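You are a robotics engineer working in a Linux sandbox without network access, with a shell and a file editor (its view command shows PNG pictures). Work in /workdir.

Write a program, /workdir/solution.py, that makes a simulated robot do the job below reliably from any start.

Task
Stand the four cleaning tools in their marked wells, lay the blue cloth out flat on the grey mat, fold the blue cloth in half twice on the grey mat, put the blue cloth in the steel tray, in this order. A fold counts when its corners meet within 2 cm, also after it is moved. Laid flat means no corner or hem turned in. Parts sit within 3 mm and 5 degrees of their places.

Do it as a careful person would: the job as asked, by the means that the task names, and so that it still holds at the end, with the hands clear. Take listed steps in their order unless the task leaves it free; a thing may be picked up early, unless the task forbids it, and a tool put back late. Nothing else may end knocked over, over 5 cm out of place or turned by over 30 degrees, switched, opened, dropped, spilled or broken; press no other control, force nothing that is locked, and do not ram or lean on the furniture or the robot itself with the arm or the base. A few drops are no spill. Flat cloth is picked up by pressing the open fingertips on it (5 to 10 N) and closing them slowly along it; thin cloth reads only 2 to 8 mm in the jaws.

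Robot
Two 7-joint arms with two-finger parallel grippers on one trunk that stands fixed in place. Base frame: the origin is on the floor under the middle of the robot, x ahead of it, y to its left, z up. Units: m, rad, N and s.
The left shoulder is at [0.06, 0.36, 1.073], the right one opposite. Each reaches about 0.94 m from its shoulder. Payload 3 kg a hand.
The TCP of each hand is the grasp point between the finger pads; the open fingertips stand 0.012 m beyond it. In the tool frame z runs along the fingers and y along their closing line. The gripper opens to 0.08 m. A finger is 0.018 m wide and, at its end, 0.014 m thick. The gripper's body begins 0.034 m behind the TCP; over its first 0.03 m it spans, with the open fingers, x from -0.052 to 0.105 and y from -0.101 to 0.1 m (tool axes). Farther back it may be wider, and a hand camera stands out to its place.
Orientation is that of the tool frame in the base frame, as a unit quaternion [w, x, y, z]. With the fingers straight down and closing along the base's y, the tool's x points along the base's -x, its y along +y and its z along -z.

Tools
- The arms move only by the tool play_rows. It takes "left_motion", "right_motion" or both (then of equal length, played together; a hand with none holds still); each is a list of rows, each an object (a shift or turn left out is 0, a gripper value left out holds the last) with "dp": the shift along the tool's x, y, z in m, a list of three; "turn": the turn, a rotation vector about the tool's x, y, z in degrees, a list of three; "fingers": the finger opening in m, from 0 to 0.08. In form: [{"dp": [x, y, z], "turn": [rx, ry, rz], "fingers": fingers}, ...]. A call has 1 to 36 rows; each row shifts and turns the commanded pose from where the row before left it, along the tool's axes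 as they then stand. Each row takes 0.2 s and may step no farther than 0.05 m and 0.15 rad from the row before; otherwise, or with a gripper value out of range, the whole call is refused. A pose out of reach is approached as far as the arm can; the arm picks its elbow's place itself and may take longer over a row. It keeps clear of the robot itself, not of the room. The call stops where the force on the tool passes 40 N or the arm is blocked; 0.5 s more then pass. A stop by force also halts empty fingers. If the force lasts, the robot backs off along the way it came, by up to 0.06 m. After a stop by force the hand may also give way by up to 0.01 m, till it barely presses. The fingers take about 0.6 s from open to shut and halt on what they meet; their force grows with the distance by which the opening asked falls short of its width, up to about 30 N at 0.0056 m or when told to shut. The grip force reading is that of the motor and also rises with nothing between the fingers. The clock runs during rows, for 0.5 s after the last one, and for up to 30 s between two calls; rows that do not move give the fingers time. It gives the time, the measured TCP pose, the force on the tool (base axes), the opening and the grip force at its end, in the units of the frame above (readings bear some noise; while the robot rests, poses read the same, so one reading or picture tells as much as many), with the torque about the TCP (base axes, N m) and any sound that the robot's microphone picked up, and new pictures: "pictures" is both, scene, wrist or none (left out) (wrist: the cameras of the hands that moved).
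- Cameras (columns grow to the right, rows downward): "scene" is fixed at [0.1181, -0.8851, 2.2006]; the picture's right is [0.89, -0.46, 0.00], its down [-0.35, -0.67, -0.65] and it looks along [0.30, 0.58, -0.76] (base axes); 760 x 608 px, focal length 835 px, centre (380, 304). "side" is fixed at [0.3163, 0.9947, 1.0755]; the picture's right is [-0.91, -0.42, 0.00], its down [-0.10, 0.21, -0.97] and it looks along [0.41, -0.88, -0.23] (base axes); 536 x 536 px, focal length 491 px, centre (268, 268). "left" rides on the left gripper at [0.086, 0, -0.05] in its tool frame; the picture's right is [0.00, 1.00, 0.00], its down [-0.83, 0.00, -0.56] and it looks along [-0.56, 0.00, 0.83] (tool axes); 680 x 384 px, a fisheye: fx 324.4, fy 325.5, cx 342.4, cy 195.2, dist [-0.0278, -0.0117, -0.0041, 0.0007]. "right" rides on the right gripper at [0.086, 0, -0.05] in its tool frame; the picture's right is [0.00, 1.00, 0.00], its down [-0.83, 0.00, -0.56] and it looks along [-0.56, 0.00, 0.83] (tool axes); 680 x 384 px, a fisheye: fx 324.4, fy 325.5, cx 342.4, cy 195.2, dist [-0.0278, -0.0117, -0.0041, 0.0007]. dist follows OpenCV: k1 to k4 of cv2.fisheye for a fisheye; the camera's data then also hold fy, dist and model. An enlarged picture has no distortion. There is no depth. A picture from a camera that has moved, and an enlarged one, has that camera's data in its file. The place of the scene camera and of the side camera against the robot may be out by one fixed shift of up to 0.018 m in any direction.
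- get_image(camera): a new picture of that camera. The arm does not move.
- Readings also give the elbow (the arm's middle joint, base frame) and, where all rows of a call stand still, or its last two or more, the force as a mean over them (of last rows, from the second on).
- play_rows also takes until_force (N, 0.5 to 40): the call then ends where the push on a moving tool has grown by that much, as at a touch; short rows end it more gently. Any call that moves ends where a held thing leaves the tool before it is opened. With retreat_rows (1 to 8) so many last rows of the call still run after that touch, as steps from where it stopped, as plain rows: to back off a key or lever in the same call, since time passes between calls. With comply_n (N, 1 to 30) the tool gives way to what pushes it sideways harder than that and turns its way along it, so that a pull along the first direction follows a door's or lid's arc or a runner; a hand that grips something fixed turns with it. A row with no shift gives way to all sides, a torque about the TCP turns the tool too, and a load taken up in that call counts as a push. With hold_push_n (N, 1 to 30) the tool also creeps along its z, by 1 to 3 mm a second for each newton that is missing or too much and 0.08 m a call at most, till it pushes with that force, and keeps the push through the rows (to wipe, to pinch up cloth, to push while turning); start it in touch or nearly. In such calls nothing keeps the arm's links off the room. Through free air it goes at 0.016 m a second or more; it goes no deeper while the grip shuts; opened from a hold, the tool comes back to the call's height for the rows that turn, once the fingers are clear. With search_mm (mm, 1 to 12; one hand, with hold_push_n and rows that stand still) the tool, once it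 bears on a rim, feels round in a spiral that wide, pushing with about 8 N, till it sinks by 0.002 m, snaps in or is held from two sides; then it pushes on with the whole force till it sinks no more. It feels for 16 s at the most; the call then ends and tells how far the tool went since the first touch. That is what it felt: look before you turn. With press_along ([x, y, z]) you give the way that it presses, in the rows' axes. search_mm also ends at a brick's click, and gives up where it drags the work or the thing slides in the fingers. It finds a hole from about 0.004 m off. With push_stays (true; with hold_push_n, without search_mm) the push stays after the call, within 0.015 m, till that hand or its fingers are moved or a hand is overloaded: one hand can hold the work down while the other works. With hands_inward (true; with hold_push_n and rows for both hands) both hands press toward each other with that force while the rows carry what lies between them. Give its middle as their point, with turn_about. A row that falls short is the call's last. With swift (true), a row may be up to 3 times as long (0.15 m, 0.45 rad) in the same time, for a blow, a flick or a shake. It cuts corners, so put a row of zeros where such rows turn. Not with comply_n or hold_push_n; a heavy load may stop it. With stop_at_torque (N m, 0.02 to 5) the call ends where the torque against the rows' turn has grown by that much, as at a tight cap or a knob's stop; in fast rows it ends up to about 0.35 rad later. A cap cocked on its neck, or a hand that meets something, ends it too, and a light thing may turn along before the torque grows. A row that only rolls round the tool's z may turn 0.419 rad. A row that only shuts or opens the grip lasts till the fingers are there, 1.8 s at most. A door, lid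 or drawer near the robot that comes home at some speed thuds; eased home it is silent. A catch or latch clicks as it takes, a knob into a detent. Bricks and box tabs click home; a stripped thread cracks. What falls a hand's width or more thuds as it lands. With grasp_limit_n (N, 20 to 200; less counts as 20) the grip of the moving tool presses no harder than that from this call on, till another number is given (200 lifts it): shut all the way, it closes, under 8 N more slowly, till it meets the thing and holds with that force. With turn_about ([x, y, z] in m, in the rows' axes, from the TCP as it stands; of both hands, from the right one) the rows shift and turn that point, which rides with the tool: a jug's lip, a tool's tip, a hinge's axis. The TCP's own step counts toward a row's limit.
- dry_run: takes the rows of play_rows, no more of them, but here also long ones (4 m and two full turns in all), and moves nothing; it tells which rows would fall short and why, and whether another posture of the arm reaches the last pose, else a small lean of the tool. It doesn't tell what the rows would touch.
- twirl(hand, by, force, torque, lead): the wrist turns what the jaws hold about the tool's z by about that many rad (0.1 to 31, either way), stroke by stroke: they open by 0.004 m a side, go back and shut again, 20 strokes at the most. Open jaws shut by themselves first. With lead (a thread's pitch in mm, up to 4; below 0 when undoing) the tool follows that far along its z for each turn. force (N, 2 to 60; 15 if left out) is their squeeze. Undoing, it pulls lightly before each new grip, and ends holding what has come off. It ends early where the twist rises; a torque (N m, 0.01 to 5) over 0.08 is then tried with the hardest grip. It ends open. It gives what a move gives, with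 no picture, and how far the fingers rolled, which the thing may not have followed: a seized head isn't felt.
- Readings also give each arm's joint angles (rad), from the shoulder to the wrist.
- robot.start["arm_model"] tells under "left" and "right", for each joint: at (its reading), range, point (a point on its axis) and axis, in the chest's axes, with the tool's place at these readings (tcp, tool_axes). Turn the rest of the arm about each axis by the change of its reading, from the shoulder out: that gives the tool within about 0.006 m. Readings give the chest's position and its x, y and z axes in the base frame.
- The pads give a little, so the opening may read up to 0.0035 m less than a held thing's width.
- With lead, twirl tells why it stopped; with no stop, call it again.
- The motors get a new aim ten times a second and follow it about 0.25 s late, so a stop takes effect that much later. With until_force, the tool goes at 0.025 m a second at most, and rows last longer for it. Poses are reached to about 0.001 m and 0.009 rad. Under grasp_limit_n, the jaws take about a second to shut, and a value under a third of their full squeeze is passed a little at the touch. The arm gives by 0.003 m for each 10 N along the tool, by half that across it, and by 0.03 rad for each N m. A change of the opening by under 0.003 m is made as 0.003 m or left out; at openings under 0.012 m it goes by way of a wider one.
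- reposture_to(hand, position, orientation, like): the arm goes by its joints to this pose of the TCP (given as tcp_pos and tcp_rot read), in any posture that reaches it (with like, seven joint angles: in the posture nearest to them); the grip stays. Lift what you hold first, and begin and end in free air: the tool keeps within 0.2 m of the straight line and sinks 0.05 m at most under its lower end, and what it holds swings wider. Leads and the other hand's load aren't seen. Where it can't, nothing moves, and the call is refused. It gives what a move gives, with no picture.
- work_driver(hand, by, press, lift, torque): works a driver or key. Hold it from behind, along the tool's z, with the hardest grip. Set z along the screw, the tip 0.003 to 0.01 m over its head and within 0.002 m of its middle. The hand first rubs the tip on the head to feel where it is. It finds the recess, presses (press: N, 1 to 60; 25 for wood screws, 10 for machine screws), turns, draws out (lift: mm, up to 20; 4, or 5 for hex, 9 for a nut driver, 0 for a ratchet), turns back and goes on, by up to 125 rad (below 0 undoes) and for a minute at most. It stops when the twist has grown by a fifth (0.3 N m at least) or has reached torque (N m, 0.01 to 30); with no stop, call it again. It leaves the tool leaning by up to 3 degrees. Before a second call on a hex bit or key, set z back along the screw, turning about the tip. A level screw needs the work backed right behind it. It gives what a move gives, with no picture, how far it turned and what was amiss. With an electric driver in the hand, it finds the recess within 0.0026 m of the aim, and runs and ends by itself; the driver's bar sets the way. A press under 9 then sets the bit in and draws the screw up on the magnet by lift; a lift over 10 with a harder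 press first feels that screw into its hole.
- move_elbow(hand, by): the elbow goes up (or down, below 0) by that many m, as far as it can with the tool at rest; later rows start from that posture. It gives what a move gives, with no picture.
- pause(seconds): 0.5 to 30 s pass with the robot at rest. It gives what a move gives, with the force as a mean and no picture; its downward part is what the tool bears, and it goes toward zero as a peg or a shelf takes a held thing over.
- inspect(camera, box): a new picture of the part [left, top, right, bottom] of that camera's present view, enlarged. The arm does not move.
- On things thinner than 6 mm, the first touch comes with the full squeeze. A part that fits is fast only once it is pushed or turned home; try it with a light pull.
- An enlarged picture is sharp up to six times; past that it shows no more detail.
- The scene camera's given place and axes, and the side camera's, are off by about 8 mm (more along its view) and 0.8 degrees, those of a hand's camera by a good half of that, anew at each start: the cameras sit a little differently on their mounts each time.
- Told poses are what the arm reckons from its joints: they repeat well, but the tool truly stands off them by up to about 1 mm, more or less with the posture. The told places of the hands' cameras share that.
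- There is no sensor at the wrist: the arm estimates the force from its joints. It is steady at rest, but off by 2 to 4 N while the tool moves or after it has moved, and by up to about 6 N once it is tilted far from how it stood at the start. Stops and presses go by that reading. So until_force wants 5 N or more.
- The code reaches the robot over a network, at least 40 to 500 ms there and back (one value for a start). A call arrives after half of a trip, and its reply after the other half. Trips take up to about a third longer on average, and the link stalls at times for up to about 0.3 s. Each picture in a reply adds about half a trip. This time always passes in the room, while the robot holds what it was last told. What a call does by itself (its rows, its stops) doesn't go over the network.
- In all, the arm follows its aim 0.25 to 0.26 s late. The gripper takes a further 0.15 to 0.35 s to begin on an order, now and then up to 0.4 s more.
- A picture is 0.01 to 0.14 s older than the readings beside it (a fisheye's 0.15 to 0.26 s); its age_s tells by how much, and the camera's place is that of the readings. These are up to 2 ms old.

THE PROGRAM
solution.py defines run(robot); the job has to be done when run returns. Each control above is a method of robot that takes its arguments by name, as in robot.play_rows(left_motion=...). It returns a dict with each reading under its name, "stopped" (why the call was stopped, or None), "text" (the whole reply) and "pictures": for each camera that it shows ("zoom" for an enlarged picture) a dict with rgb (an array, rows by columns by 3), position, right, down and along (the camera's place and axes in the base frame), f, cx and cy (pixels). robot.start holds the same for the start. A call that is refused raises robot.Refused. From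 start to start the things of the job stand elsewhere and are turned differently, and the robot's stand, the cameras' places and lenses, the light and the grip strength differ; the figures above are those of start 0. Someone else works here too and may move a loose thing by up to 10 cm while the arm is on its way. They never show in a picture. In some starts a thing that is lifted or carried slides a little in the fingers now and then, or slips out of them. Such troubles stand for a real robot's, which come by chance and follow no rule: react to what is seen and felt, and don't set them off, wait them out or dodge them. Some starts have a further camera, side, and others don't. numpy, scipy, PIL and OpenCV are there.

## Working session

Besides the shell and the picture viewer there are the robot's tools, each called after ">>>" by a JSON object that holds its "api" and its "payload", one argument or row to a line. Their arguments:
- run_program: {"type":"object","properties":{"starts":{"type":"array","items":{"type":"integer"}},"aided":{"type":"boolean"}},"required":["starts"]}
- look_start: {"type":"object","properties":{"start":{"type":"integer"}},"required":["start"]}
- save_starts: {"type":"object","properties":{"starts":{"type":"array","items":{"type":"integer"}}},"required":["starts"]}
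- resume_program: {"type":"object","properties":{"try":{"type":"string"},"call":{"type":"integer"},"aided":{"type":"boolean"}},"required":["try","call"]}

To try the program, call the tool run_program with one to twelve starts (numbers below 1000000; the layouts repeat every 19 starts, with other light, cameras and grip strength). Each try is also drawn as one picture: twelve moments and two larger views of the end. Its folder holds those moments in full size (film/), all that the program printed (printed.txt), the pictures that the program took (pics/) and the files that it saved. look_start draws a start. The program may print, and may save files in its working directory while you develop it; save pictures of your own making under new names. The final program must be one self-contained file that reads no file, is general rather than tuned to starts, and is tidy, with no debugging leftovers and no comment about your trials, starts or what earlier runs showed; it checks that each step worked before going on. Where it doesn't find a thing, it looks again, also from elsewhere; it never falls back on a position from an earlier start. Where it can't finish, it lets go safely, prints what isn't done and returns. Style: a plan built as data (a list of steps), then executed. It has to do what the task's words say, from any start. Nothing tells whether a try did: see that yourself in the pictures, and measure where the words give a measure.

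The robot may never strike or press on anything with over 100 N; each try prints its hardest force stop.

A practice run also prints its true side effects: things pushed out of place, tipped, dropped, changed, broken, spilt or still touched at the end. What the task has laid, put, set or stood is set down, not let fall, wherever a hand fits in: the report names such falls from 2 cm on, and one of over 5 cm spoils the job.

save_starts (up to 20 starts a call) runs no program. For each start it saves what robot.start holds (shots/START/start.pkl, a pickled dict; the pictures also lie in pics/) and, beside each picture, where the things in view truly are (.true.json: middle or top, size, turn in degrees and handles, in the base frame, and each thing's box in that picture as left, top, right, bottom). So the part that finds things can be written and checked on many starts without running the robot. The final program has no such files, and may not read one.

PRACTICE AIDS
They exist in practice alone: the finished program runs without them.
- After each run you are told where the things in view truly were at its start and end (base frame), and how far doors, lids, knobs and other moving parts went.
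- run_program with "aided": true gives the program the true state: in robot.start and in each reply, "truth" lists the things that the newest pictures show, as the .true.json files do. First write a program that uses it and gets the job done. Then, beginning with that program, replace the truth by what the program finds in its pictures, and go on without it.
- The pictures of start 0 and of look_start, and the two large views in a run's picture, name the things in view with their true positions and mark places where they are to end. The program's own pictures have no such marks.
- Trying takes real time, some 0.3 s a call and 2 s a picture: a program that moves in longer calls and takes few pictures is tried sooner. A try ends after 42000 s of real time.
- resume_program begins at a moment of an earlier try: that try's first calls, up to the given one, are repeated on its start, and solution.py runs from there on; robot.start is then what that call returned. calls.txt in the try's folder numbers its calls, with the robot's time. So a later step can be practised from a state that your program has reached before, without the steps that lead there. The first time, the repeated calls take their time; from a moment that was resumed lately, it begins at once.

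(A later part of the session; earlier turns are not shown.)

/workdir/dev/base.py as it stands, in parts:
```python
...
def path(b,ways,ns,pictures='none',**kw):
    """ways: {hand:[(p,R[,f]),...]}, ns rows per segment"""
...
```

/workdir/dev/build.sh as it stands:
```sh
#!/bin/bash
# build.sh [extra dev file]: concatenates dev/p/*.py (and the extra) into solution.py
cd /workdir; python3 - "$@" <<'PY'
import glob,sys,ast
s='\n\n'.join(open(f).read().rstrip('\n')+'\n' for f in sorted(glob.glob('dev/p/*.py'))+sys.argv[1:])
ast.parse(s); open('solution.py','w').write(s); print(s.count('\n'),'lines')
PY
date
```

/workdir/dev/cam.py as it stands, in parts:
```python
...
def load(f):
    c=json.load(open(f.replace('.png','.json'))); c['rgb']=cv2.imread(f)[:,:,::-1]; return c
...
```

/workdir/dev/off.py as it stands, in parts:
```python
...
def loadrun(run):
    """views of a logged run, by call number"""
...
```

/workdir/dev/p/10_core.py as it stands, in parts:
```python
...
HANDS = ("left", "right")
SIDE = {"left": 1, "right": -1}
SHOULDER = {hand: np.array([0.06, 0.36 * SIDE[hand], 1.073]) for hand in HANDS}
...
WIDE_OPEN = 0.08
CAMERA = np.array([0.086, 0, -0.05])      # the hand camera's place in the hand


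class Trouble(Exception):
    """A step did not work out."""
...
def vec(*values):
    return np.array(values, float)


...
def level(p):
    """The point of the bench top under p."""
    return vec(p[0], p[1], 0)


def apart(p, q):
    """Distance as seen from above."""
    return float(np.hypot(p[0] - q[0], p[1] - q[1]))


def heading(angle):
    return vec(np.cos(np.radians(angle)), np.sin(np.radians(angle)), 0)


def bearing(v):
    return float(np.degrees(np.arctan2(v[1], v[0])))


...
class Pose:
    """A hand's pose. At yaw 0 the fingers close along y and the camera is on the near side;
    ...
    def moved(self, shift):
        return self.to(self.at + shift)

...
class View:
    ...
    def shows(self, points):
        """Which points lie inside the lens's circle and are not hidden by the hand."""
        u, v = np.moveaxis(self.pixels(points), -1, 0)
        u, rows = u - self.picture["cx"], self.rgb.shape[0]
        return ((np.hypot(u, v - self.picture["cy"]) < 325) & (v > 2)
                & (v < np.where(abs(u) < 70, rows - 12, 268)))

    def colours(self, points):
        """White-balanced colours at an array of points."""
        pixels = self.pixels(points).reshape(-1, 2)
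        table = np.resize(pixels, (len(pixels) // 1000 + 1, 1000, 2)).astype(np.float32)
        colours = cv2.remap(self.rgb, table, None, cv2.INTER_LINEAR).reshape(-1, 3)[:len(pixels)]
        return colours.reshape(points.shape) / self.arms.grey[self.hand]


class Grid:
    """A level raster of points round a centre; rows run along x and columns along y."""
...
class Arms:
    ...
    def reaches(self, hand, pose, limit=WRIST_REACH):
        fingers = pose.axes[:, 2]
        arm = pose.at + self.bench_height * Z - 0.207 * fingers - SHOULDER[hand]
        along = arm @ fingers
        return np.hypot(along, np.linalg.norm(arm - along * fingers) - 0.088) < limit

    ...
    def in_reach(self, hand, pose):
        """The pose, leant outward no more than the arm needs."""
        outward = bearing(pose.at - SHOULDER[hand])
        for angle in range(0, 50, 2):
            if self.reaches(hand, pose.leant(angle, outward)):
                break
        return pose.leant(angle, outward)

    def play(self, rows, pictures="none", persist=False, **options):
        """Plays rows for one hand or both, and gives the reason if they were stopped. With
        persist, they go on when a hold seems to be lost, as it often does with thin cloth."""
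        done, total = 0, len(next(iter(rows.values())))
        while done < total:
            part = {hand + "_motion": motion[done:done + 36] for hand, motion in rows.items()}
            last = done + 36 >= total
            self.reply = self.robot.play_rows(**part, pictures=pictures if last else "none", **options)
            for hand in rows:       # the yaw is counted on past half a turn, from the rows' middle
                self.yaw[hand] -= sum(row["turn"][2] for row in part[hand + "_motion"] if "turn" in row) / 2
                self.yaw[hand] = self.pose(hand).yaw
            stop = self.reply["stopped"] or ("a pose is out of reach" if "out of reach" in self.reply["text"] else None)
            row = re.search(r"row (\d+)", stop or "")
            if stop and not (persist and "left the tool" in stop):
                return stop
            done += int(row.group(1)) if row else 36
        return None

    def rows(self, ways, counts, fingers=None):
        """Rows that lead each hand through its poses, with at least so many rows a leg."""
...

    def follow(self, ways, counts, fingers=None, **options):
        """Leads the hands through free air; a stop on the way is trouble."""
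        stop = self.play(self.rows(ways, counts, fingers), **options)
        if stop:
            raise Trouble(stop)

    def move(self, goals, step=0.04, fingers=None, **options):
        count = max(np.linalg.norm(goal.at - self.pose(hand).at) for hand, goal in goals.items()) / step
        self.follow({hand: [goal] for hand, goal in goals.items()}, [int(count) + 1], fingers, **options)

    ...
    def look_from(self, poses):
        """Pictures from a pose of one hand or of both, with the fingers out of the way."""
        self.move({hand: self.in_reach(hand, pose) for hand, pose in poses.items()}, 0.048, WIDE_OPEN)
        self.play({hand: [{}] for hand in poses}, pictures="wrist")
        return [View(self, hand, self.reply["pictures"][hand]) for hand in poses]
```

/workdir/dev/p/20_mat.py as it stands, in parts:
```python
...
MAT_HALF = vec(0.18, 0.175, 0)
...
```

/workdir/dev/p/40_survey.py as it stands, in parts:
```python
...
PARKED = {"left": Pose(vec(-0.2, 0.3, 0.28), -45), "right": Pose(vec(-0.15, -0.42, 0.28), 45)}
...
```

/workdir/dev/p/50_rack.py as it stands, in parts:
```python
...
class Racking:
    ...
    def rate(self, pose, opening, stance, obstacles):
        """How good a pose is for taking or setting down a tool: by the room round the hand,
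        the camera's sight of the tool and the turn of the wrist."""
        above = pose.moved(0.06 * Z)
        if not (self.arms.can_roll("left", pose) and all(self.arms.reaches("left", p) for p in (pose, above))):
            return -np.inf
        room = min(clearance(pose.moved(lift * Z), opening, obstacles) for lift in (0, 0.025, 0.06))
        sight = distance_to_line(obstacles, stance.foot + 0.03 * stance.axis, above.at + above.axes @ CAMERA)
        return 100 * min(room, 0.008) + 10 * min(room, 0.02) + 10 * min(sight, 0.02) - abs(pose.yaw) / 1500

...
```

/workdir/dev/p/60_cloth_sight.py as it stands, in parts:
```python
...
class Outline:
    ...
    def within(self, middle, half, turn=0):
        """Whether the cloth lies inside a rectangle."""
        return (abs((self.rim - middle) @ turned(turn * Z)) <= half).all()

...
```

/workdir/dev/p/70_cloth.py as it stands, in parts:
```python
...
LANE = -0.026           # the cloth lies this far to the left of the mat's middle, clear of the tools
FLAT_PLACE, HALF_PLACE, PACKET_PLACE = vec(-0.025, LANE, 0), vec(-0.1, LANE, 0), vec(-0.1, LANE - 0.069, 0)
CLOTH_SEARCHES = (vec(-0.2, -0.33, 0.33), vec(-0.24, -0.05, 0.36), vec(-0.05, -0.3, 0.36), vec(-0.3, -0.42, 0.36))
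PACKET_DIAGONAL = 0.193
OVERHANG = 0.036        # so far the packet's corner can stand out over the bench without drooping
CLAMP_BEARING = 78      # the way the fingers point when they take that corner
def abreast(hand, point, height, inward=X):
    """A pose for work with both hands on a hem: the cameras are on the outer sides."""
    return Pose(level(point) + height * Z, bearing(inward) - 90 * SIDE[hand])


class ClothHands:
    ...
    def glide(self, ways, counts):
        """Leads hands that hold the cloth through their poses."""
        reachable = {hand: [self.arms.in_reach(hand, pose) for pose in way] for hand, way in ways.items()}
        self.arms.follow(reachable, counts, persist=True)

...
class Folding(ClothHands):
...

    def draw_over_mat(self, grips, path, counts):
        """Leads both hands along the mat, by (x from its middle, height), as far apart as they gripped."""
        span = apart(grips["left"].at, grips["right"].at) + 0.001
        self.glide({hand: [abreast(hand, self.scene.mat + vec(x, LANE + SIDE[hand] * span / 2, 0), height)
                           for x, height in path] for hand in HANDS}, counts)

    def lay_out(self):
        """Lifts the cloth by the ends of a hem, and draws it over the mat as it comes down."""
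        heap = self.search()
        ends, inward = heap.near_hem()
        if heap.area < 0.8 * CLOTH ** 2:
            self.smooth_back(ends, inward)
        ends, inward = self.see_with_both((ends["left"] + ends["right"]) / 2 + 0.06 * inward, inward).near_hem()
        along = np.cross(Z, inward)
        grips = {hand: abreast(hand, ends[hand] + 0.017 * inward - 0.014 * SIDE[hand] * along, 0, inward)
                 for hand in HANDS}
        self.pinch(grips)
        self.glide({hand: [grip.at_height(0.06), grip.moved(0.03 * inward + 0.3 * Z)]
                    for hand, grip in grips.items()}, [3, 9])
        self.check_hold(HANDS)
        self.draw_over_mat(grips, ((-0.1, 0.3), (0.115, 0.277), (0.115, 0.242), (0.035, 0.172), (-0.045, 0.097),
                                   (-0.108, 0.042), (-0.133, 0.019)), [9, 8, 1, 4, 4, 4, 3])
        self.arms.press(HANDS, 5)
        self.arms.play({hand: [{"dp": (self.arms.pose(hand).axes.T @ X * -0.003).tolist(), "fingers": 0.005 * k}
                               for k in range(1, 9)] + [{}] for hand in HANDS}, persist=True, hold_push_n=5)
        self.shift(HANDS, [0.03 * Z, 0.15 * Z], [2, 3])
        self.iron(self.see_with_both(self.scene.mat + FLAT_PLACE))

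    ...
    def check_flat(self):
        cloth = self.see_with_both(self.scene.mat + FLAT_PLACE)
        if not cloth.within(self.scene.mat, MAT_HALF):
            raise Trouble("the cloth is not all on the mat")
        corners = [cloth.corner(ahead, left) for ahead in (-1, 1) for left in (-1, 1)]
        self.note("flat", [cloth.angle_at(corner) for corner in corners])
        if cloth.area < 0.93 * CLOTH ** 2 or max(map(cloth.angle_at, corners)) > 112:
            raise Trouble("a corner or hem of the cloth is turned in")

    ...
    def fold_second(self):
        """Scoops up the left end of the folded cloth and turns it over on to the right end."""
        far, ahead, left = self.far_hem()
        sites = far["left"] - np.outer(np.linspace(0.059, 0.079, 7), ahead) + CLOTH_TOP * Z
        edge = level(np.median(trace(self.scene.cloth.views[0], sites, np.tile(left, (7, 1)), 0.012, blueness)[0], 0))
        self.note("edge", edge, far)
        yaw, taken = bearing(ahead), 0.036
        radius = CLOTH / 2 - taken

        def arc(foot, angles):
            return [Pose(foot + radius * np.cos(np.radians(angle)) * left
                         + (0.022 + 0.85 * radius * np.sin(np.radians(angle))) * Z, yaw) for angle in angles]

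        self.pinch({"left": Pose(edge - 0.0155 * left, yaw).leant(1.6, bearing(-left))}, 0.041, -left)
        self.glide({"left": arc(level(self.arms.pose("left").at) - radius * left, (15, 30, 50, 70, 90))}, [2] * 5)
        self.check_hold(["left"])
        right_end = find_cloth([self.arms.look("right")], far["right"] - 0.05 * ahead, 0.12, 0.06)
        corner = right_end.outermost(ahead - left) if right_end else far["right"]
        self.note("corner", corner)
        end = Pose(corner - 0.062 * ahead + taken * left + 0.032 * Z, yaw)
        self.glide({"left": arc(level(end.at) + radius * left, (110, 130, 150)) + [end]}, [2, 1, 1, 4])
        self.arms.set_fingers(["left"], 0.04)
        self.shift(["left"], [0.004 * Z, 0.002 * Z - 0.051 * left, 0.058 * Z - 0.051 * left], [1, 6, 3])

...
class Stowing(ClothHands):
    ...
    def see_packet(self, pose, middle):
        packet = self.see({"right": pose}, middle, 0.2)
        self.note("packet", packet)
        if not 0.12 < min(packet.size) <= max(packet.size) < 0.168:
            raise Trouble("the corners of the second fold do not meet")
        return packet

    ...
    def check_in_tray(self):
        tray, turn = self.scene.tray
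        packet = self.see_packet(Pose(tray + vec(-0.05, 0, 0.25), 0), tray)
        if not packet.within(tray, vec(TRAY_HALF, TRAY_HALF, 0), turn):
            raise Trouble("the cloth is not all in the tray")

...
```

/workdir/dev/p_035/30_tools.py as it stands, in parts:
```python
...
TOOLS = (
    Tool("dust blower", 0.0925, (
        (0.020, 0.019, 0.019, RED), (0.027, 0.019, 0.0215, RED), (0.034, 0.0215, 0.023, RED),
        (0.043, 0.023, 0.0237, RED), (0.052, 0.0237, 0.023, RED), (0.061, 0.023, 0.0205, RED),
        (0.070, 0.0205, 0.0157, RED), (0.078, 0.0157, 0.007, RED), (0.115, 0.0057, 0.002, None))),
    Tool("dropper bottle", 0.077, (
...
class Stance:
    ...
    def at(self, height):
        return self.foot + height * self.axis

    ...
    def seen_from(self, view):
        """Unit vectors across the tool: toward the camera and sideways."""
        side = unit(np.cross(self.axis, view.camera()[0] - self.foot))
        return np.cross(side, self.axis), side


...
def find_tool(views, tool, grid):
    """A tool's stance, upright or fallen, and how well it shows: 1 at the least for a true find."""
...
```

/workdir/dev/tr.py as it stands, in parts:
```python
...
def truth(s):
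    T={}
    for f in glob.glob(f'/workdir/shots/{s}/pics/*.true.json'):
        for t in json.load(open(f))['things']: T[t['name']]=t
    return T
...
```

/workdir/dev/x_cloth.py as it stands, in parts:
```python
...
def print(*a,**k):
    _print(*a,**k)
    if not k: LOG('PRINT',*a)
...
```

View /workdir/dev/o.jpg

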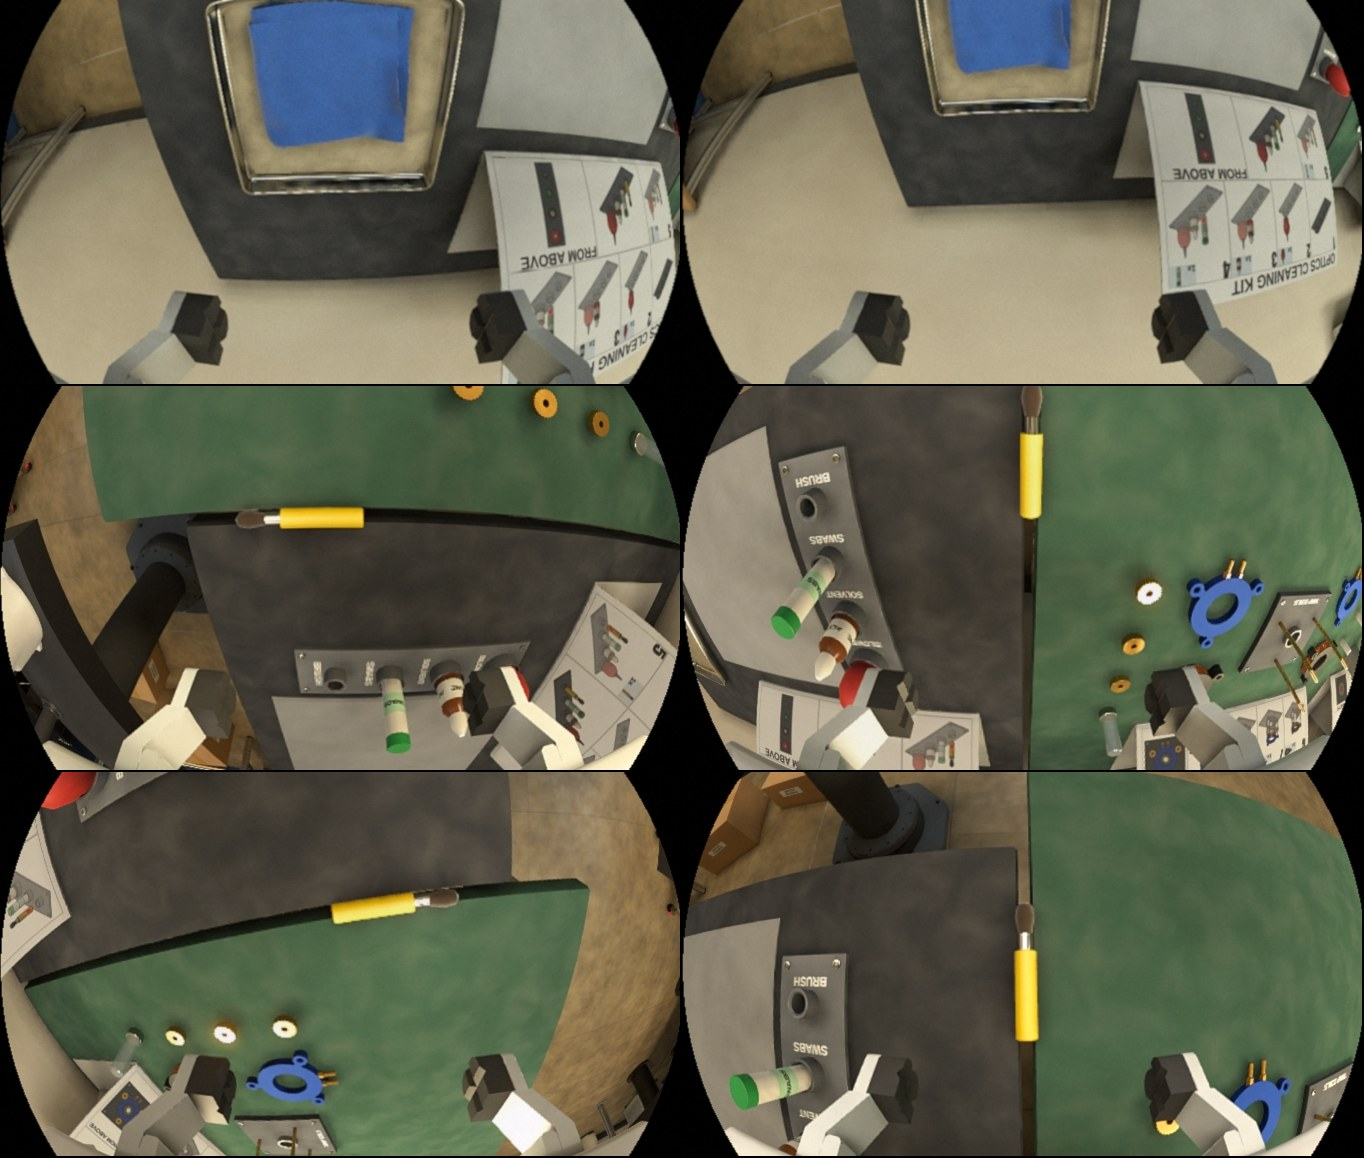

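```bash
cd /workdir; cat dev/p/30_tools.py
```

```text
# ---------------------------------------------------------------------------- finding tools and wells

@dataclass(frozen=True)
class Paint:
    """A colour by its hue, and by its ranges of saturation and brightness (the mat's is 1)."""
    hue: float
    leeway: float
    saturation: tuple
    light: tuple

    @property
    def weight(self):
        """How much it tells: white is found in many other places."""
        return 1.0 if self.saturation[0] else 0.35

    def likeness(self, colours):
        light = brightness(colours) + 1e-6
        red, green, blue = np.moveaxis(colours, -1, 0) / (3 * light)
        a, b = red - (green + blue) / 2, 0.866 * (green - blue)
        off = wrap(np.degrees(np.arctan2(b, a)) - self.hue) / self.leeway
        saturation = np.hypot(a, b)
        paler = (saturation - saturation.clip(*self.saturation)) / (0.012 + 0.12 * self.saturation[0])
        darker = np.log(light / light.clip(*self.light)) / 0.14
        return np.exp(-np.square(off * off) - paler * paler - darker * darker)


RED = Paint(3, 10, (0.28, 1), (0.18, 1.1))
BROWN = Paint(23, 11, (0.2, 1), (0.12, 0.8))
YELLOW = Paint(56, 18, (0.17, 1), (0.28, 1.5))
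GREEN = Paint(131, 14, (0.18, 1), (0.22, 1.1))
MINT = Paint(130, 42, (0.04, 0.1), (0.55, 1.7))
WHITE = Paint(0, 999, (0, 0.055), (0.62, 2.5))


@dataclass(frozen=True)
class Tool:
    """A round tool, as bands from its foot up: (top height, lower radius, upper radius, paint)."""
    name: str
    grip: float         # the height at which the fingers take it
    bands: tuple

    @property
    def length(self):
        return self.bands[-1][0]

    @property
    def foot_radius(self):
        return self.bands[0][1]

    @property
    def opening(self):
        """How far the fingers open to pass down on both sides of it."""
        return 2 * self.radius_above(self.grip - FINGERTIP) + 0.016

    @property
    def mark(self):
        """The most colourful of its paints."""
        return max((band[3] for band in self.bands if band[3]), key=lambda paint: paint.saturation)

    def slices(self, step):
        """(height, radius, slope of the wall, paint) all along the tool."""
        bottom = 0
        for top, lower, upper, paint in self.bands:
            count, slope = int((top - bottom) / step) + 1, (upper - lower) / (top - bottom)
            for rise in (top - bottom) * (np.arange(count) + 0.5) / count:
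                yield bottom + rise, lower + slope * rise, slope, paint
            bottom = top

    def rings(self):
        """(height, radius, paint, 1 if the paint lies above and else -1) where the colour changes."""
        yield 0.0013, self.foot_radius, self.bands[0][3], 1
        for (height, *_, below), (_, radius, _, above) in zip(self.bands, self.bands[1:]):
            if above is not below:
                yield (height, radius, below, -1) if above in (None, WHITE) else (height, radius, above, 1)

    def radius_above(self, height):
        return max(radius for at, radius, *_ in self.slices(0.002) if at > height)

    def radius_near(self, height):
        return max(radius for at, radius, *_ in self.slices(0.002) if abs(at - height) < 0.016)

    def surface(self, stance):
        """Points all over the tool, for keeping clear of it."""
        first = unit(np.cross(stance.axis, vec(0.3, 0.9, 0.3)))
        around = turned(np.outer(range(0, 360, 60), stance.axis)) @ first
        circles = [part[:2] for part in self.slices(0.008)] + [(self.length, self.bands[-1][2])]
        return np.concatenate([stance.foot + height * stance.axis + radius * around for height, radius in circles])


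TOOLS = (
    Tool("dust blower", 0.0925, (
        (0.020, 0.019, 0.019, RED), (0.027, 0.019, 0.0215, RED), (0.034, 0.0215, 0.023, RED),
        (0.043, 0.023, 0.0237, RED), (0.052, 0.0237, 0.023, RED), (0.061, 0.023, 0.0205, RED),
        (0.070, 0.0205, 0.0157, RED), (0.078, 0.0157, 0.007, RED), (0.115, 0.0057, 0.002, None))),
    Tool("dropper bottle", 0.077, (
        (0.0245, 0.015, 0.015, BROWN), (0.0507, 0.0153, 0.0153, WHITE), (0.057, 0.015, 0.015, BROWN),
        (0.0653, 0.015, 0.009, BROWN), (0.078, 0.009, 0.009, WHITE), (0.090, 0.009, 0.003, WHITE))),
    Tool("swab tube", 0.090, (
        (0.0357, 0.011, 0.011, WHITE), (0.0606, 0.0113, 0.0113, MINT), (0.086, 0.011, 0.011, WHITE),
        (0.098, 0.012, 0.012, GREEN))),
    Tool("lens brush", 0.0725, (
        (0.064, 0.008, 0.008, YELLOW), (0.077, 0.0054, 0.0054, None), (0.092, 0.005, 0.0075, None),
        (0.103, 0.0075, 0.004, None))),
)
WELL_RIM = 0.024
WELL_FLOOR = 0.006
WELL_ROOM = 0.003       # from a tool's foot to the middle of its well's wall
WHOLE = (0, 1)          # the range of heights on a tool that takes in all of it


@dataclass(frozen=True)
class Stance:
    """Where a tool's foot is and which way its top points; or many such guesses."""
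    foot: np.ndarray
    axis: np.ndarray

    def __getitem__(self, index):
        return Stance(self.foot[index], self.axis[index])

    @property
    def upright(self):
        return self.axis[2] > 0.97

    def at(self, height):
        return self.foot + height * self.axis

    @staticmethod
    def all_of(feet, axes):
        feet, axes = np.broadcast_arrays(feet, axes)
        return Stance(feet.reshape(-1, 3), axes.reshape(-1, 3))

    def shifted(self, reach, step):
        return Stance.all_of(Grid(self.foot, reach, reach, step).points, self.axis)

    def in_hand(self, pose):
        return Stance((self.foot - pose.at) @ pose.axes, self.axis @ pose.axes)

    def in_room(self, pose):
        return Stance(pose.at + self.foot @ pose.axes.T, self.axis @ pose.axes.T)

    def seen_from(self, view):
        """Unit vectors across the tool: toward the camera and sideways."""
        side = unit(np.cross(self.axis, view.camera()[0] - self.foot))
        return np.cross(side, self.axis), side


def paint_match(view, tool, guesses, heights=WHOLE):
    """How well the tool's paints show on each guess and not beside it; nan if out of sight."""
    front, side = guesses.seen_from(view)
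    scores, in_sight = {}, []
    for height, radius, _, paint in tool.slices(0.0095):
        if paint and heights[0] <= height < heights[1]:
            middle = guesses.at(height)
            points = np.stack([middle + radius * (0.87 * front + k * 0.5 * side) for k in (-1, 1)]
                              + [middle + k * (1.2 * radius + 0.005) * side for k in (-1, 1)], 1)
            like = paint.likeness(view.colours(points))
            scores.setdefault(paint, []).append(like[:, :2].mean(1) * (1 - 0.6 * paint.weight * like[:, 2:].mean(1)))
            in_sight.append(view.shows(middle))
    score = np.average([np.log(np.mean(part, 0) + 0.05) for part in scores.values()], 0,
                       [paint.weight for paint in scores])
    return np.where(np.all(in_sight, 0), np.exp(score), np.nan)


def edge_match(view, tool, guesses, heights=WHOLE, sides=(-1, 1)):
    """How sharply the tool's paints end at each guess's outline and rings."""
    camera, (front, side) = view.camera()[0], guesses.seen_from(view)
    distance, above = (((camera - guesses.foot) * way).sum(1, keepdims=True) for way in (front, guesses.axis))
    edges = []      # (height, offset from the axis, direction into the paint, paint)
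    for height, radius, slope, paint in tool.slices(0.007):
        forward = ((radius + slope * (above - height)) / distance).clip(-1, 1)
        for k in sides if paint else ():
            outward = forward * front + k * np.sqrt(1 - forward ** 2) * side
            edges.append((height, radius * outward, unit(slope * guesses.axis - outward), paint))
    for height, radius, paint, way in tool.rings():
        for angle in np.radians(np.linspace(-55, 55, 11)):
            outward = np.cos(angle) * front + np.sin(angle) * side
            along = np.cross(guesses.axis, outward)
            inward = way * unit(np.cross(camera - guesses.at(height) - radius * outward, along))
            edges.append((height, radius * outward, inward, paint))
    edges = [edge for edge in edges if heights[0] <= edge[0] < heights[1]]
    points = np.stack([guesses.at(height) + out for height, out, *_ in edges], 1)
    inward = np.stack([edge[2] for edge in edges], 1) * np.linalg.norm(camera - points, axis=-1, keepdims=True)
    deep, inner, outer = (view.colours(points + angle * inward) for angle in (0.009, 0.0025, -0.0025))
    like = np.stack([edge[3].likeness(deep[:, k]) for k, edge in enumerate(edges)], 1)
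    change = np.linalg.norm(outer - deep, axis=-1) - np.linalg.norm(inner - deep, axis=-1)
    return ((0.2 + like) * np.tanh(change / 0.3) * view.shows(points)).mean(1)


def match(view, tool, guesses, heights=WHOLE):
    return np.nan_to_num(paint_match(view, tool, guesses, heights)) + edge_match(view, tool, guesses, heights)


def best_match(views, tool, guesses, heights=WHOLE):
    """The guess whose paints fit best, and how well; the worst of three or more views is excused."""
    scores = np.sort([paint_match(view, tool, guesses, heights) for view in views], 0)
    count = np.isfinite(scores).sum(0)
    scores[0, count > 2] = np.nan
    score = np.nansum(scores, 0) / np.maximum(count - (count > 2), min(2, len(views)))
    return guesses[np.argmax(score)], score.max()


def fit_level(views, tool, stance, heights=WHOLE, reach=0.004):
    """Shifts a stance a little, without raising or turning it, onto the tool's outline."""
    for reach, step in ((reach, 0.0006), (0.0009, 0.00015)):
        guesses = stance.shifted(reach, step)
        stance = guesses[np.argmax(sum(match(view, tool, guesses, heights) for view in views))]
    return stance


def fit_freely(views, tool, stance):
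    """Moves both ends of a stance onto the tool, in smaller and smaller steps."""
    chance = np.random.default_rng(0)
    for spread in np.geomspace(0.006, 0.0004, 14):
        ends = np.array([stance.foot, stance.foot + tool.length * stance.axis])
        ends = ends + spread * (chance.normal(size=(400, 1, 3)) + chance.normal(size=(400, 2, 3))) / 2
        guesses = Stance(ends[:, 0], unit(ends[:, 1] - ends[:, 0]))
        stance = guesses[np.argmax(sum(match(view, tool, guesses) for view in views))]
    return stance


def fit_held(view, tool, pose, held):
    """The stance in the hand of a tool that may have slid or swung between the fingers.
    It is taken to be unchanged unless another stance fits clearly better."""
    height = -held.foot @ held.axis
    pivot, best, scores = held.foot + height * held.axis, np.zeros(3), []
    for steps, counts in (((0.0005, 0.4, 0.0005), (2, 2, 3)), ((0.001, 0.7, 0.0007), (18, 20, 2)),
                          ((0.0003, 0.15, 0.0002), (4, 5, 4))):
        changes = best + steps * np.array(list(itertools.product(*(range(-n, n + 1) for n in counts))))
        slide, swing, aside = changes.T[..., None]
        axes = turned(swing * Y) @ held.axis
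        guesses = Stance(pivot + aside * Y - (height + slide) * axes, axes)
        score = edge_match(view, tool, guesses.in_room(pose), (0, tool.grip - 0.003), sides=())
        best = changes[np.argmax(score)]
        scores.append(score.max())
    return Stance(guesses.foot[np.argmax(score)] - best[2] * Y, axes[np.argmax(score)]) \
        if scores[-1] > 1.2 * scores[0] else held


def right_way_round(views, tool, stance):
    """Where the paints look alike from both ends, the bare part tells which is the top."""
    bare = [height for height, *_, paint in tool.slices(0.004) if not paint]

    def merit(guess):
        middles = guess.foot + np.outer(bare, guess.axis)
        changes = [[0]]
        for view in views:
            colours = [view.colours(middles + k * 0.011 * guess.seen_from(view)[1]) for k in (-1, 0, 1)]
            changes.append(np.linalg.norm(np.diff(colours, axis=0), axis=-1).min(0)[view.shows(middles)])
        return 2 * np.concatenate(changes).clip(0, 0.4).mean() + outline_score(views, tool, guess)

    if not bare:
        return stance
    return max(stance, fit_freely(views, tool, Stance(stance.at(bare[0]), -stance.axis)), key=merit)


def outline_score(views, tool, stance):
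    return np.mean([edge_match(view, tool, stance[None])[0] for view in views])


def fallen_guesses(views, tool, grid):
    """Sets of stances near where the tool's colour shows: first lying, then propped up."""
    shown = np.mean([tool.mark.likeness(view.colours(grid.points + 0.012 * Z)) * view.shows(grid.points)
                     for view in views], 0)
    nearby = grid.points[cv2.dilate(shown, np.ones((25, 25))) > min(0.3, 0.9 * shown.max())]
    for slope in np.radians([0, 20, -20]):
        axes = np.array([np.cos(slope) * heading(angle) + np.sin(slope) * Z for angle in range(0, 360, 12)])
        height = tool.radius_above(0) * np.cos(slope) + tool.length / 2 * abs(np.sin(slope))
        middles = nearby[::len(nearby) // 2000 + 1, None] + height * Z
        yield Stance.all_of(middles - tool.length / 2 * axes, axes)


def find_tool(views, tool, grid):
    """A tool's stance, upright or fallen, and how well it shows: 1 at the least for a true find."""
    found, colour_fit = (None, 0), 0
    for tries, guesses in enumerate(itertools.chain([Stance.all_of(grid.points, Z)],
                                                    fallen_guesses(views, tool, grid))):
        stance, score = best_match(views, tool, guesses)
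        if score > max(0.3, colour_fit - 0.3):
            clear = [view for view in views if paint_match(view, tool, stance[None])[0] > 0.25]
            stance = (fit_freely if tries else fit_level)(clear, tool, stance)
            if stance.axis[2] < 0.5:
                stance = right_way_round(clear, tool, stance)
            score = max(score, best_match(views, tool, stance[None])[1])
            merit = score + outline_score(clear, tool, stance) - 0.04 * tries
            if merit > found[1] and min(stance.foot[2], stance.at(tool.length)[2]) > -0.008:
                found, colour_fit = (stance, merit), score
        if found[1] > 1.55:
            break
    return found


def find_well(views, tool, centre, reach, step, half=np.zeros(3)):
    """The middle of the light rim that suits a tool's foot, and how clearly it shows.
    Given a direction, only the half of the rim on that side is used."""
    radius = tool.foot_radius + WELL_ROOM
    size = radius + 0.005
    grid = Grid(level(centre) + WELL_RIM * Z, reach[0] + size, reach[1] + size, step)
    around = Grid(np.zeros(3), size, size, step).points
    ring = np.linalg.norm(around, axis=-1) - radius
    parts = [np.exp(-((ring - offset) / 0.0008) ** 2) * (around @ half >= 0) for offset in (0, -0.003, 0.003)]
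    light = np.nan_to_num(np.log(mosaic(views, grid, brightness).clip(0.3, 1.25)))
    rim, inside, outside = (cv2.filter2D(light, -1, part / part.sum()) for part in parts)
    score = rim - 0.5 * (inside + outside) - 0.2 * abs(inside - outside)
    score[(abs(grid.points - centre)[..., :2] > reach).any(-1)] = -1
    return level(grid.best(score)), score.max()
```

```bash
cd /workdir; cp -r dev/p dev/p_039; python3 - <<'E'
import re
def sub(f,a,b):
    s=open(f).read(); assert s.count(a)==1,(f,a,s.count(a)); open(f,'w').write(s.replace(a,b))
c='dev/p/10_core.py'
sub(c,'''CAMERA = np.array([0.086, 0, -0.05])      # the hand camera's place in the hand
''','''CAMERA = np.array([0.086, 0, -0.05])      # the hand camera's place in the hand
OUT_OF_REACH = "a pose is out of reach"
''')
sub(c,'''    @staticmethod
    def can_roll(hand, pose):
        """Whether the wrist's last joint allows this yaw, with some room to spare."""
        return -185 < SIDE[hand] * (pose.yaw - bearing(pose.at - SHOULDER[hand])) < 100
''','''    @staticmethod
    def allowed_yaw(hand, pose):
        """The yaw nearest to the pose's that the wrist allows, with some room to spare."""
        limits = bearing(pose.at - SHOULDER[hand]) + SIDE[hand] * vec(-185, 100)
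        return np.clip(pose.yaw, *sorted(limits))
''')
sub(c,'''("a pose is out of reach" if "out of reach" in self.reply["text"] else None)''','''(OUT_OF_REACH if "out of reach" in self.reply["text"] else None)''')
sub(c,'''    def follow(self, ways, counts, fingers=None, **options):
        """Leads the hands through free air; a stop on the way is trouble."""
        stop = self.play(self.rows(ways, counts, fingers), **options)
        if stop:
            raise Trouble(stop)
''','''    def follow(self, ways, counts, fingers=None, roughly=False, **options):
        """Leads the hands through free air. A stop on the way is trouble, and so is a pose
        out of reach, unless it is enough to get there roughly."""
        stop = self.play(self.rows(ways, counts, fingers), **options)
        if stop and not (roughly and stop == OUT_OF_REACH):
            raise Trouble(stop)
''')
sub(c,'''        self.move({hand: self.in_reach(hand, pose) for hand, pose in poses.items()}, 0.048, WIDE_OPEN)
''','''        goals = {hand: self.in_reach(hand, Pose(pose.at, self.allowed_yaw(hand, pose), pose.tilt))
                 for hand, pose in poses.items()}
        self.move(goals, 0.048, WIDE_OPEN, roughly=True)
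''')
sub('dev/p/50_rack.py','''        if not (self.arms.can_roll("left", pose) and all(self.arms.reaches("left", p) for p in (pose, above))):
''','''        if self.arms.allowed_yaw("left", pose) != pose.yaw or not all(self.arms.reaches("left", p) for p in (pose, above)):
''')
t='dev/p/30_tools.py'
sub(t,'''            colours = [view.colours(middles + k * 0.011 * guess.seen_from(view)[1]) for k in (-1, 0, 1)]
            changes.append(np.linalg.norm(np.diff(colours, axis=0), axis=-1).min(0)[view.shows(middles)])
''','''            side = 0.011 * guess.seen_from(view)[1]
            around = view.colours(middles + np.array([side, -side, 0.045 * guess.axis])[:, None])
            changes.append(np.linalg.norm(around - view.colours(middles), axis=-1).min(0)[view.shows(middles)])
''')
k='dev/p/70_cloth.py'
sub(k,'''        end = Pose(corner - 0.062 * ahead + taken * left + 0.032 * Z, yaw)
''','''        self.glide({"right": [PARKED["right"].moved(self.scene.mat)]}, [1])
        end = Pose(corner - 0.062 * ahead + (taken - OVERLAP) * left + 0.032 * Z, yaw)
''')
sub(k,'''PACKET_DIAGONAL = 0.193
''','''HEM_GRIP = 0.013
OVERLAP = 0.007         # the upper layers draw back by this much when they bend round the second fold
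PACKET_DIAGONAL = 0.193
''')
sub(k,'ends[hand] + 0.017 * inward','ends[hand] + HEM_GRIP * inward')
sub(k,'''    def draw_over_mat(self, grips, path, counts):
        """Leads both hands along the mat, by (x from its middle, height), as far apart as they gripped."""
        span = apart(grips["left"].at, grips["right"].at) + 0.001
        self.glide({hand: [abreast(hand, self.scene.mat + vec(x, LANE + SIDE[hand] * span / 2, 0), height)
                           for x, height in path] for hand in HANDS}, counts)
''','''    def draw_over_mat(self, grips, path, counts, turn=0):
        """Leads both hands along the mat, by (x from its middle, height), as far apart as they
        gripped. The path may be turned about its end."""
        span, last = apart(grips["left"].at, grips["right"].at) + 0.001, path[-1][0]
        ends = {hand: self.scene.mat + vec(last, LANE, 0) + span / 2 * heading(turn + 90 * SIDE[hand]) for hand in HANDS}
        self.glide({hand: [abreast(hand, end + (x - last) * heading(turn), height, heading(turn)) for x, height in path]
                    for hand, end in ends.items()}, counts)
''')
sub(k,'''((-0.1, 0.3), (0.115, 0.277), (0.115, 0.242), (0.035, 0.172), (-0.045, 0.097),
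                                   (-0.108, 0.042), (-0.133, 0.019)), [9, 8, 1, 4, 4, 4, 3])''','''((-0.1, 0.3), (0.123, 0.277), (0.123, 0.242), (0.043, 0.172), (-0.037, 0.097),
                                   (-0.1, 0.042), (-0.125, 0.019)), [9, 8, 1, 4, 4, 4, 3], 2.5)''')
sub(k,'FLAT_PLACE, HALF_PLACE, PACKET_PLACE = vec(-0.025, LANE, 0)','FLAT_PLACE, HALF_PLACE, PACKET_PLACE = vec(-0.017, LANE, 0)')
sub(k,'cloth.within(self.scene.mat, MAT_HALF):','cloth.within(self.scene.mat, MAT_HALF + 0.003):')
sub(k,'self.see_packet(Pose(tray + vec(-0.05, 0, 0.25), 0), tray)','self.see_packet(Pose(tray + vec(-0.1, 0, 0.26), 0), tray)')
E
grep -n "MAT_HALF =" dev/p/*.py; ls dev/t*.py; head -20 dev/t8.py; grep -l "right_way\|find_tool" dev/t*.py
```

```text
dev/p/20_mat.py:3:MAT_HALF = vec(0.18, 0.175, 0)
dev/t1.py
dev/t2.py
dev/t3.py
dev/t4.py
dev/t5.py
dev/t6.py
dev/t7.py
dev/t8.py
dev/t9.py
dev/tr.py
exec(open('/workdir/dev/off.py').read())
def w(pose,hand='right'):
    f=pose.axes[:,2]; arm=pose.at+0.74*Z-0.207*f-SHOULDER[hand]; al=arm@f
    return np.hypot(al,np.linalg.norm(arm-al*f)-0.088)
for m in ((.768,.115),(.718,.165),(.668,.215),(.718,.065)):
  for bb in (45,35,-35,-45):
    out=[]
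    for sh in (0,0.015):
      for dev in (0,15,30):
        tray=vec(*m,0)+vec(.145,-.325,0)-sh*X; back=heading(bb); depth=.017; hanging=.193-depth; end=tray-(0.08-depth)*back
        az=bb-np.sign(bb)*dev
        r=min((round(float(w(Pose(end+hanging*back+0.18*Z,0).leant(t,az))),3),t) for t in range(20,90,5)); out.append(r)
    print(m,bb,out)
dev/t1.py
dev/t3.py
```

```bash
cd /workdir/dev; cat t3.py | head -40; cat > t9.py <<'E'
from off import *
import glob,os,time
# every logged view triple of a fallen tool: is it found the right way round?
def truth_stance(t,tool):
    return np.array(t['centre'])-[0,0,.74]
n=0
for d in sorted(glob.glob('/workdir/runs/03[0-59]_start*')):
    if not os.path.exists(d+'/views.pkl'): continue
    try: R=pickle.load(open(d+'/views.pkl','rb')); R[0]['truth']
    except Exception: continue
    fallen=[(r['n'],k) for r in R for k,t in r['truth'].items() if k in('lens brush','dust blower') and t.get('tilt',0)>60 and abs(r['at'][2]-0.19)<0.002]
    if not fallen: continue
    V=loadrun(os.path.basename(d)); done=set()
    for i in range(len(fallen)-2):
        (a,k),(b,k2),(c,k3)=fallen[i:i+3]
        if k==k2==k3 and c-a<=4 and a in V and b in V and c in V:
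            C=truth_stance(V[c].truth[k],None); key=(k,*C.round(2))
            if key in done or apart(C,V[b].pose.at)>0.1: continue
            done.add(key); tool=[t for t in TOOLS if t.name==k][0]
            st,sc=find_tool([V[a],V[b],V[c]],tool,Grid(level(C),.09,.09,.003))
            print(d[-11:],a,k,round(sc,2),((st.at(tool.length/2)-C)*1e3).round(1) if st else None)
E
python3 t9.py
```

```text
exec(open('/workdir/dev/off.py').read())
import time
for run in sys.argv[1:]:
    V=loadrun(run); seen=set(); out=[]
    for l in open(f'runs/{run}/log.txt'):
        m=re.search(r'find_tool \(\((V\d+), (V\d+), (V\d+)\), (\w+ \w+)\)',l)
        if not m: continue
        ns=[int(x[1:]) for x in m.groups()[:3]]
        if not all(n in V for n in ns): continue
        vs=[V[n] for n in ns]; t=[x for x in TOOLS if x.name==m[4]][0]; T=vs[-1].truth[t.name]; c=np.array(T['centre'])-vs[0].arms.bench_height*Z
        close=vs[0].pose.at[2]<0.25; key=(t.name,tuple((c*100).round()),close)
        if key in seen or sum(v.shows(c[None])[0] for v in vs)<2: continue
        seen.add(key); t0=time.time()
        st,sc=find_tool(vs,t,Grid(level(c)+vec(.011,.007,0),.09,.09,.003 if close else .004))
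        if st is None: out.append(f'{ns[0]} {t.name[:4]} NONE'); continue
        e=np.linalg.norm(st.at(t.length/2)-c)*1e3; tl=np.degrees(np.arccos(st.axis[2]))
        bad=e>(6 if close else 12) or abs(tl-T['tilt'])>10 or sc<1.1
        out.append(f"{'**' if bad else ''}{ns[0]}{'c' if close else ''} {t.name[:4]} {T['tilt']}/{tl:.0f} e{e:.0f} s{sc:.2f}+{outline_score(vs,t,st):.2f}")
    print(run,' | '.join(out),flush=True)
033_start11 50 lens brush 1.81 [0.7 0.7 3.6]
033_start13 149 lens brush 1.38 [0.5 0.7 2.2]
033_start13 316 lens brush 1.87 [-0.9  1.1  2.5]
033_start13 354 lens brush 1.85 [-1.1  1.2  2.4]
033_start13 401 lens brush 1.81 [-0.2  0.8  1.9]
033_start13 440 lens brush 1.84 [-0.8  0.9  2.8]
033_start13 478 lens brush 1.7 [-0.3  0.7  2.8]
033_start13 497 lens brush 1.74 [-0.5  1.   2.8]
033_start13 573 lens brush 1.81 [-0.5  1.4  2.8]
033_start18 126 lens brush 1.94 [-0.3 -1.4 -0.7]
033_start18 433 dust blower 1.96 [-0.2 -1.2  0.5]
033_start18 452 dust blower 1.9 [-0.3 -0.7  0.5]
/033_start6 335 dust blower 2.02 [ 0.5 -0.   0.5]
/033_start6 372 dust blower 2.02 [ 0.3 -0.7  0.5]
034_start11 134 dust blower 1.87 [0.1 0.1 1.1]
034_start11 155 dust blower 1.88 [0.7 0.5 0.4]
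034_start11 200 dust blower 1.56 [-1.4  0.7  2.2]
034_start11 220 dust blower 1.88 [0.3 0.2 0.3]
034_start13 89 dust blower 1.64 [-2.4  1.3  4.5]
034_start13 148 dust blower 1.88 [-0.1  1.8  0.5]
034_start13 200 dust blower 1.8 [-0.   1.5  0.8]
034_start13 221 dust blower 1.87 [0.5 1.1 0.5]
034_start13 292 dust blower 1.8 [-1.5  1.6  0.8]
034_start16 125 dust blower 1.9 [-0.7  0.3  1.7]
034_start16 146 dust blower 1.95 [0.5 0.9 0.8]
034_start17 180 dust blower 1.86 [-2.   0.4  1.7]
034_start17 201 dust blower 1.83 [-0.3  1.4  0.4]
034_start17 252 dust blower 1.85 [-1.2  1.2  1.1]
034_start17 273 dust blower 1.87 [-1.2  1.2  0.6]
034_start17 318 dust blower 1.92 [-1.1  0.6  0.8]
034_start18 134 dust blower 1.83 [-0.5  0.3  1.2]
034_start18 153 dust blower 1.77 [ 0.2 -0.6  0. ]
/034_start6 108 lens brush 2.08 [ 0.5 -0.1  2.2]
035_start13 75 dust blower 1.91 [-0.3  1.9  1.8]
035_start15 98 lens brush 2.08 [-0.6  1.2  2.4]
035_start15 117 lens brush 2.0 [-0.8  0.3  3.1]
/035_start7 104 lens brush 2.07 [-1.   0.9  0.5]
/035_start7 145 lens brush 1.97 [-1.   0.7  1.1]
039_start23 92 lens brush 1.95 [-0.2  1.5  2.1]
039_start23 136 lens brush 2.04 [-0.6  1.5  2.1]
039_start23 158 lens brush 2.04 [-0.3  0.9  2.4]
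039_start23 180 lens brush 2.05 [-0.3  1.1  2.9]
039_start23 202 lens brush 2.01 [-0.4  0.7  3.2]
039_start23 224 lens brush 2.02 [-0.7  0.8  3.6]
039_start27 105 dust blower 1.89 [-0.1  0.9  2.5]
039_start27 147 dust blower 1.86 [0.1 1.4 0.9]
```

```bash
cd /workdir; dev/build.sh dev/x_log.py dev/x_cloth.py && python3 dev/smoke.py | tail -3
```

```text
1687 lines
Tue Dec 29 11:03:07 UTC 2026
The job is done.
88 calls 169 s
```

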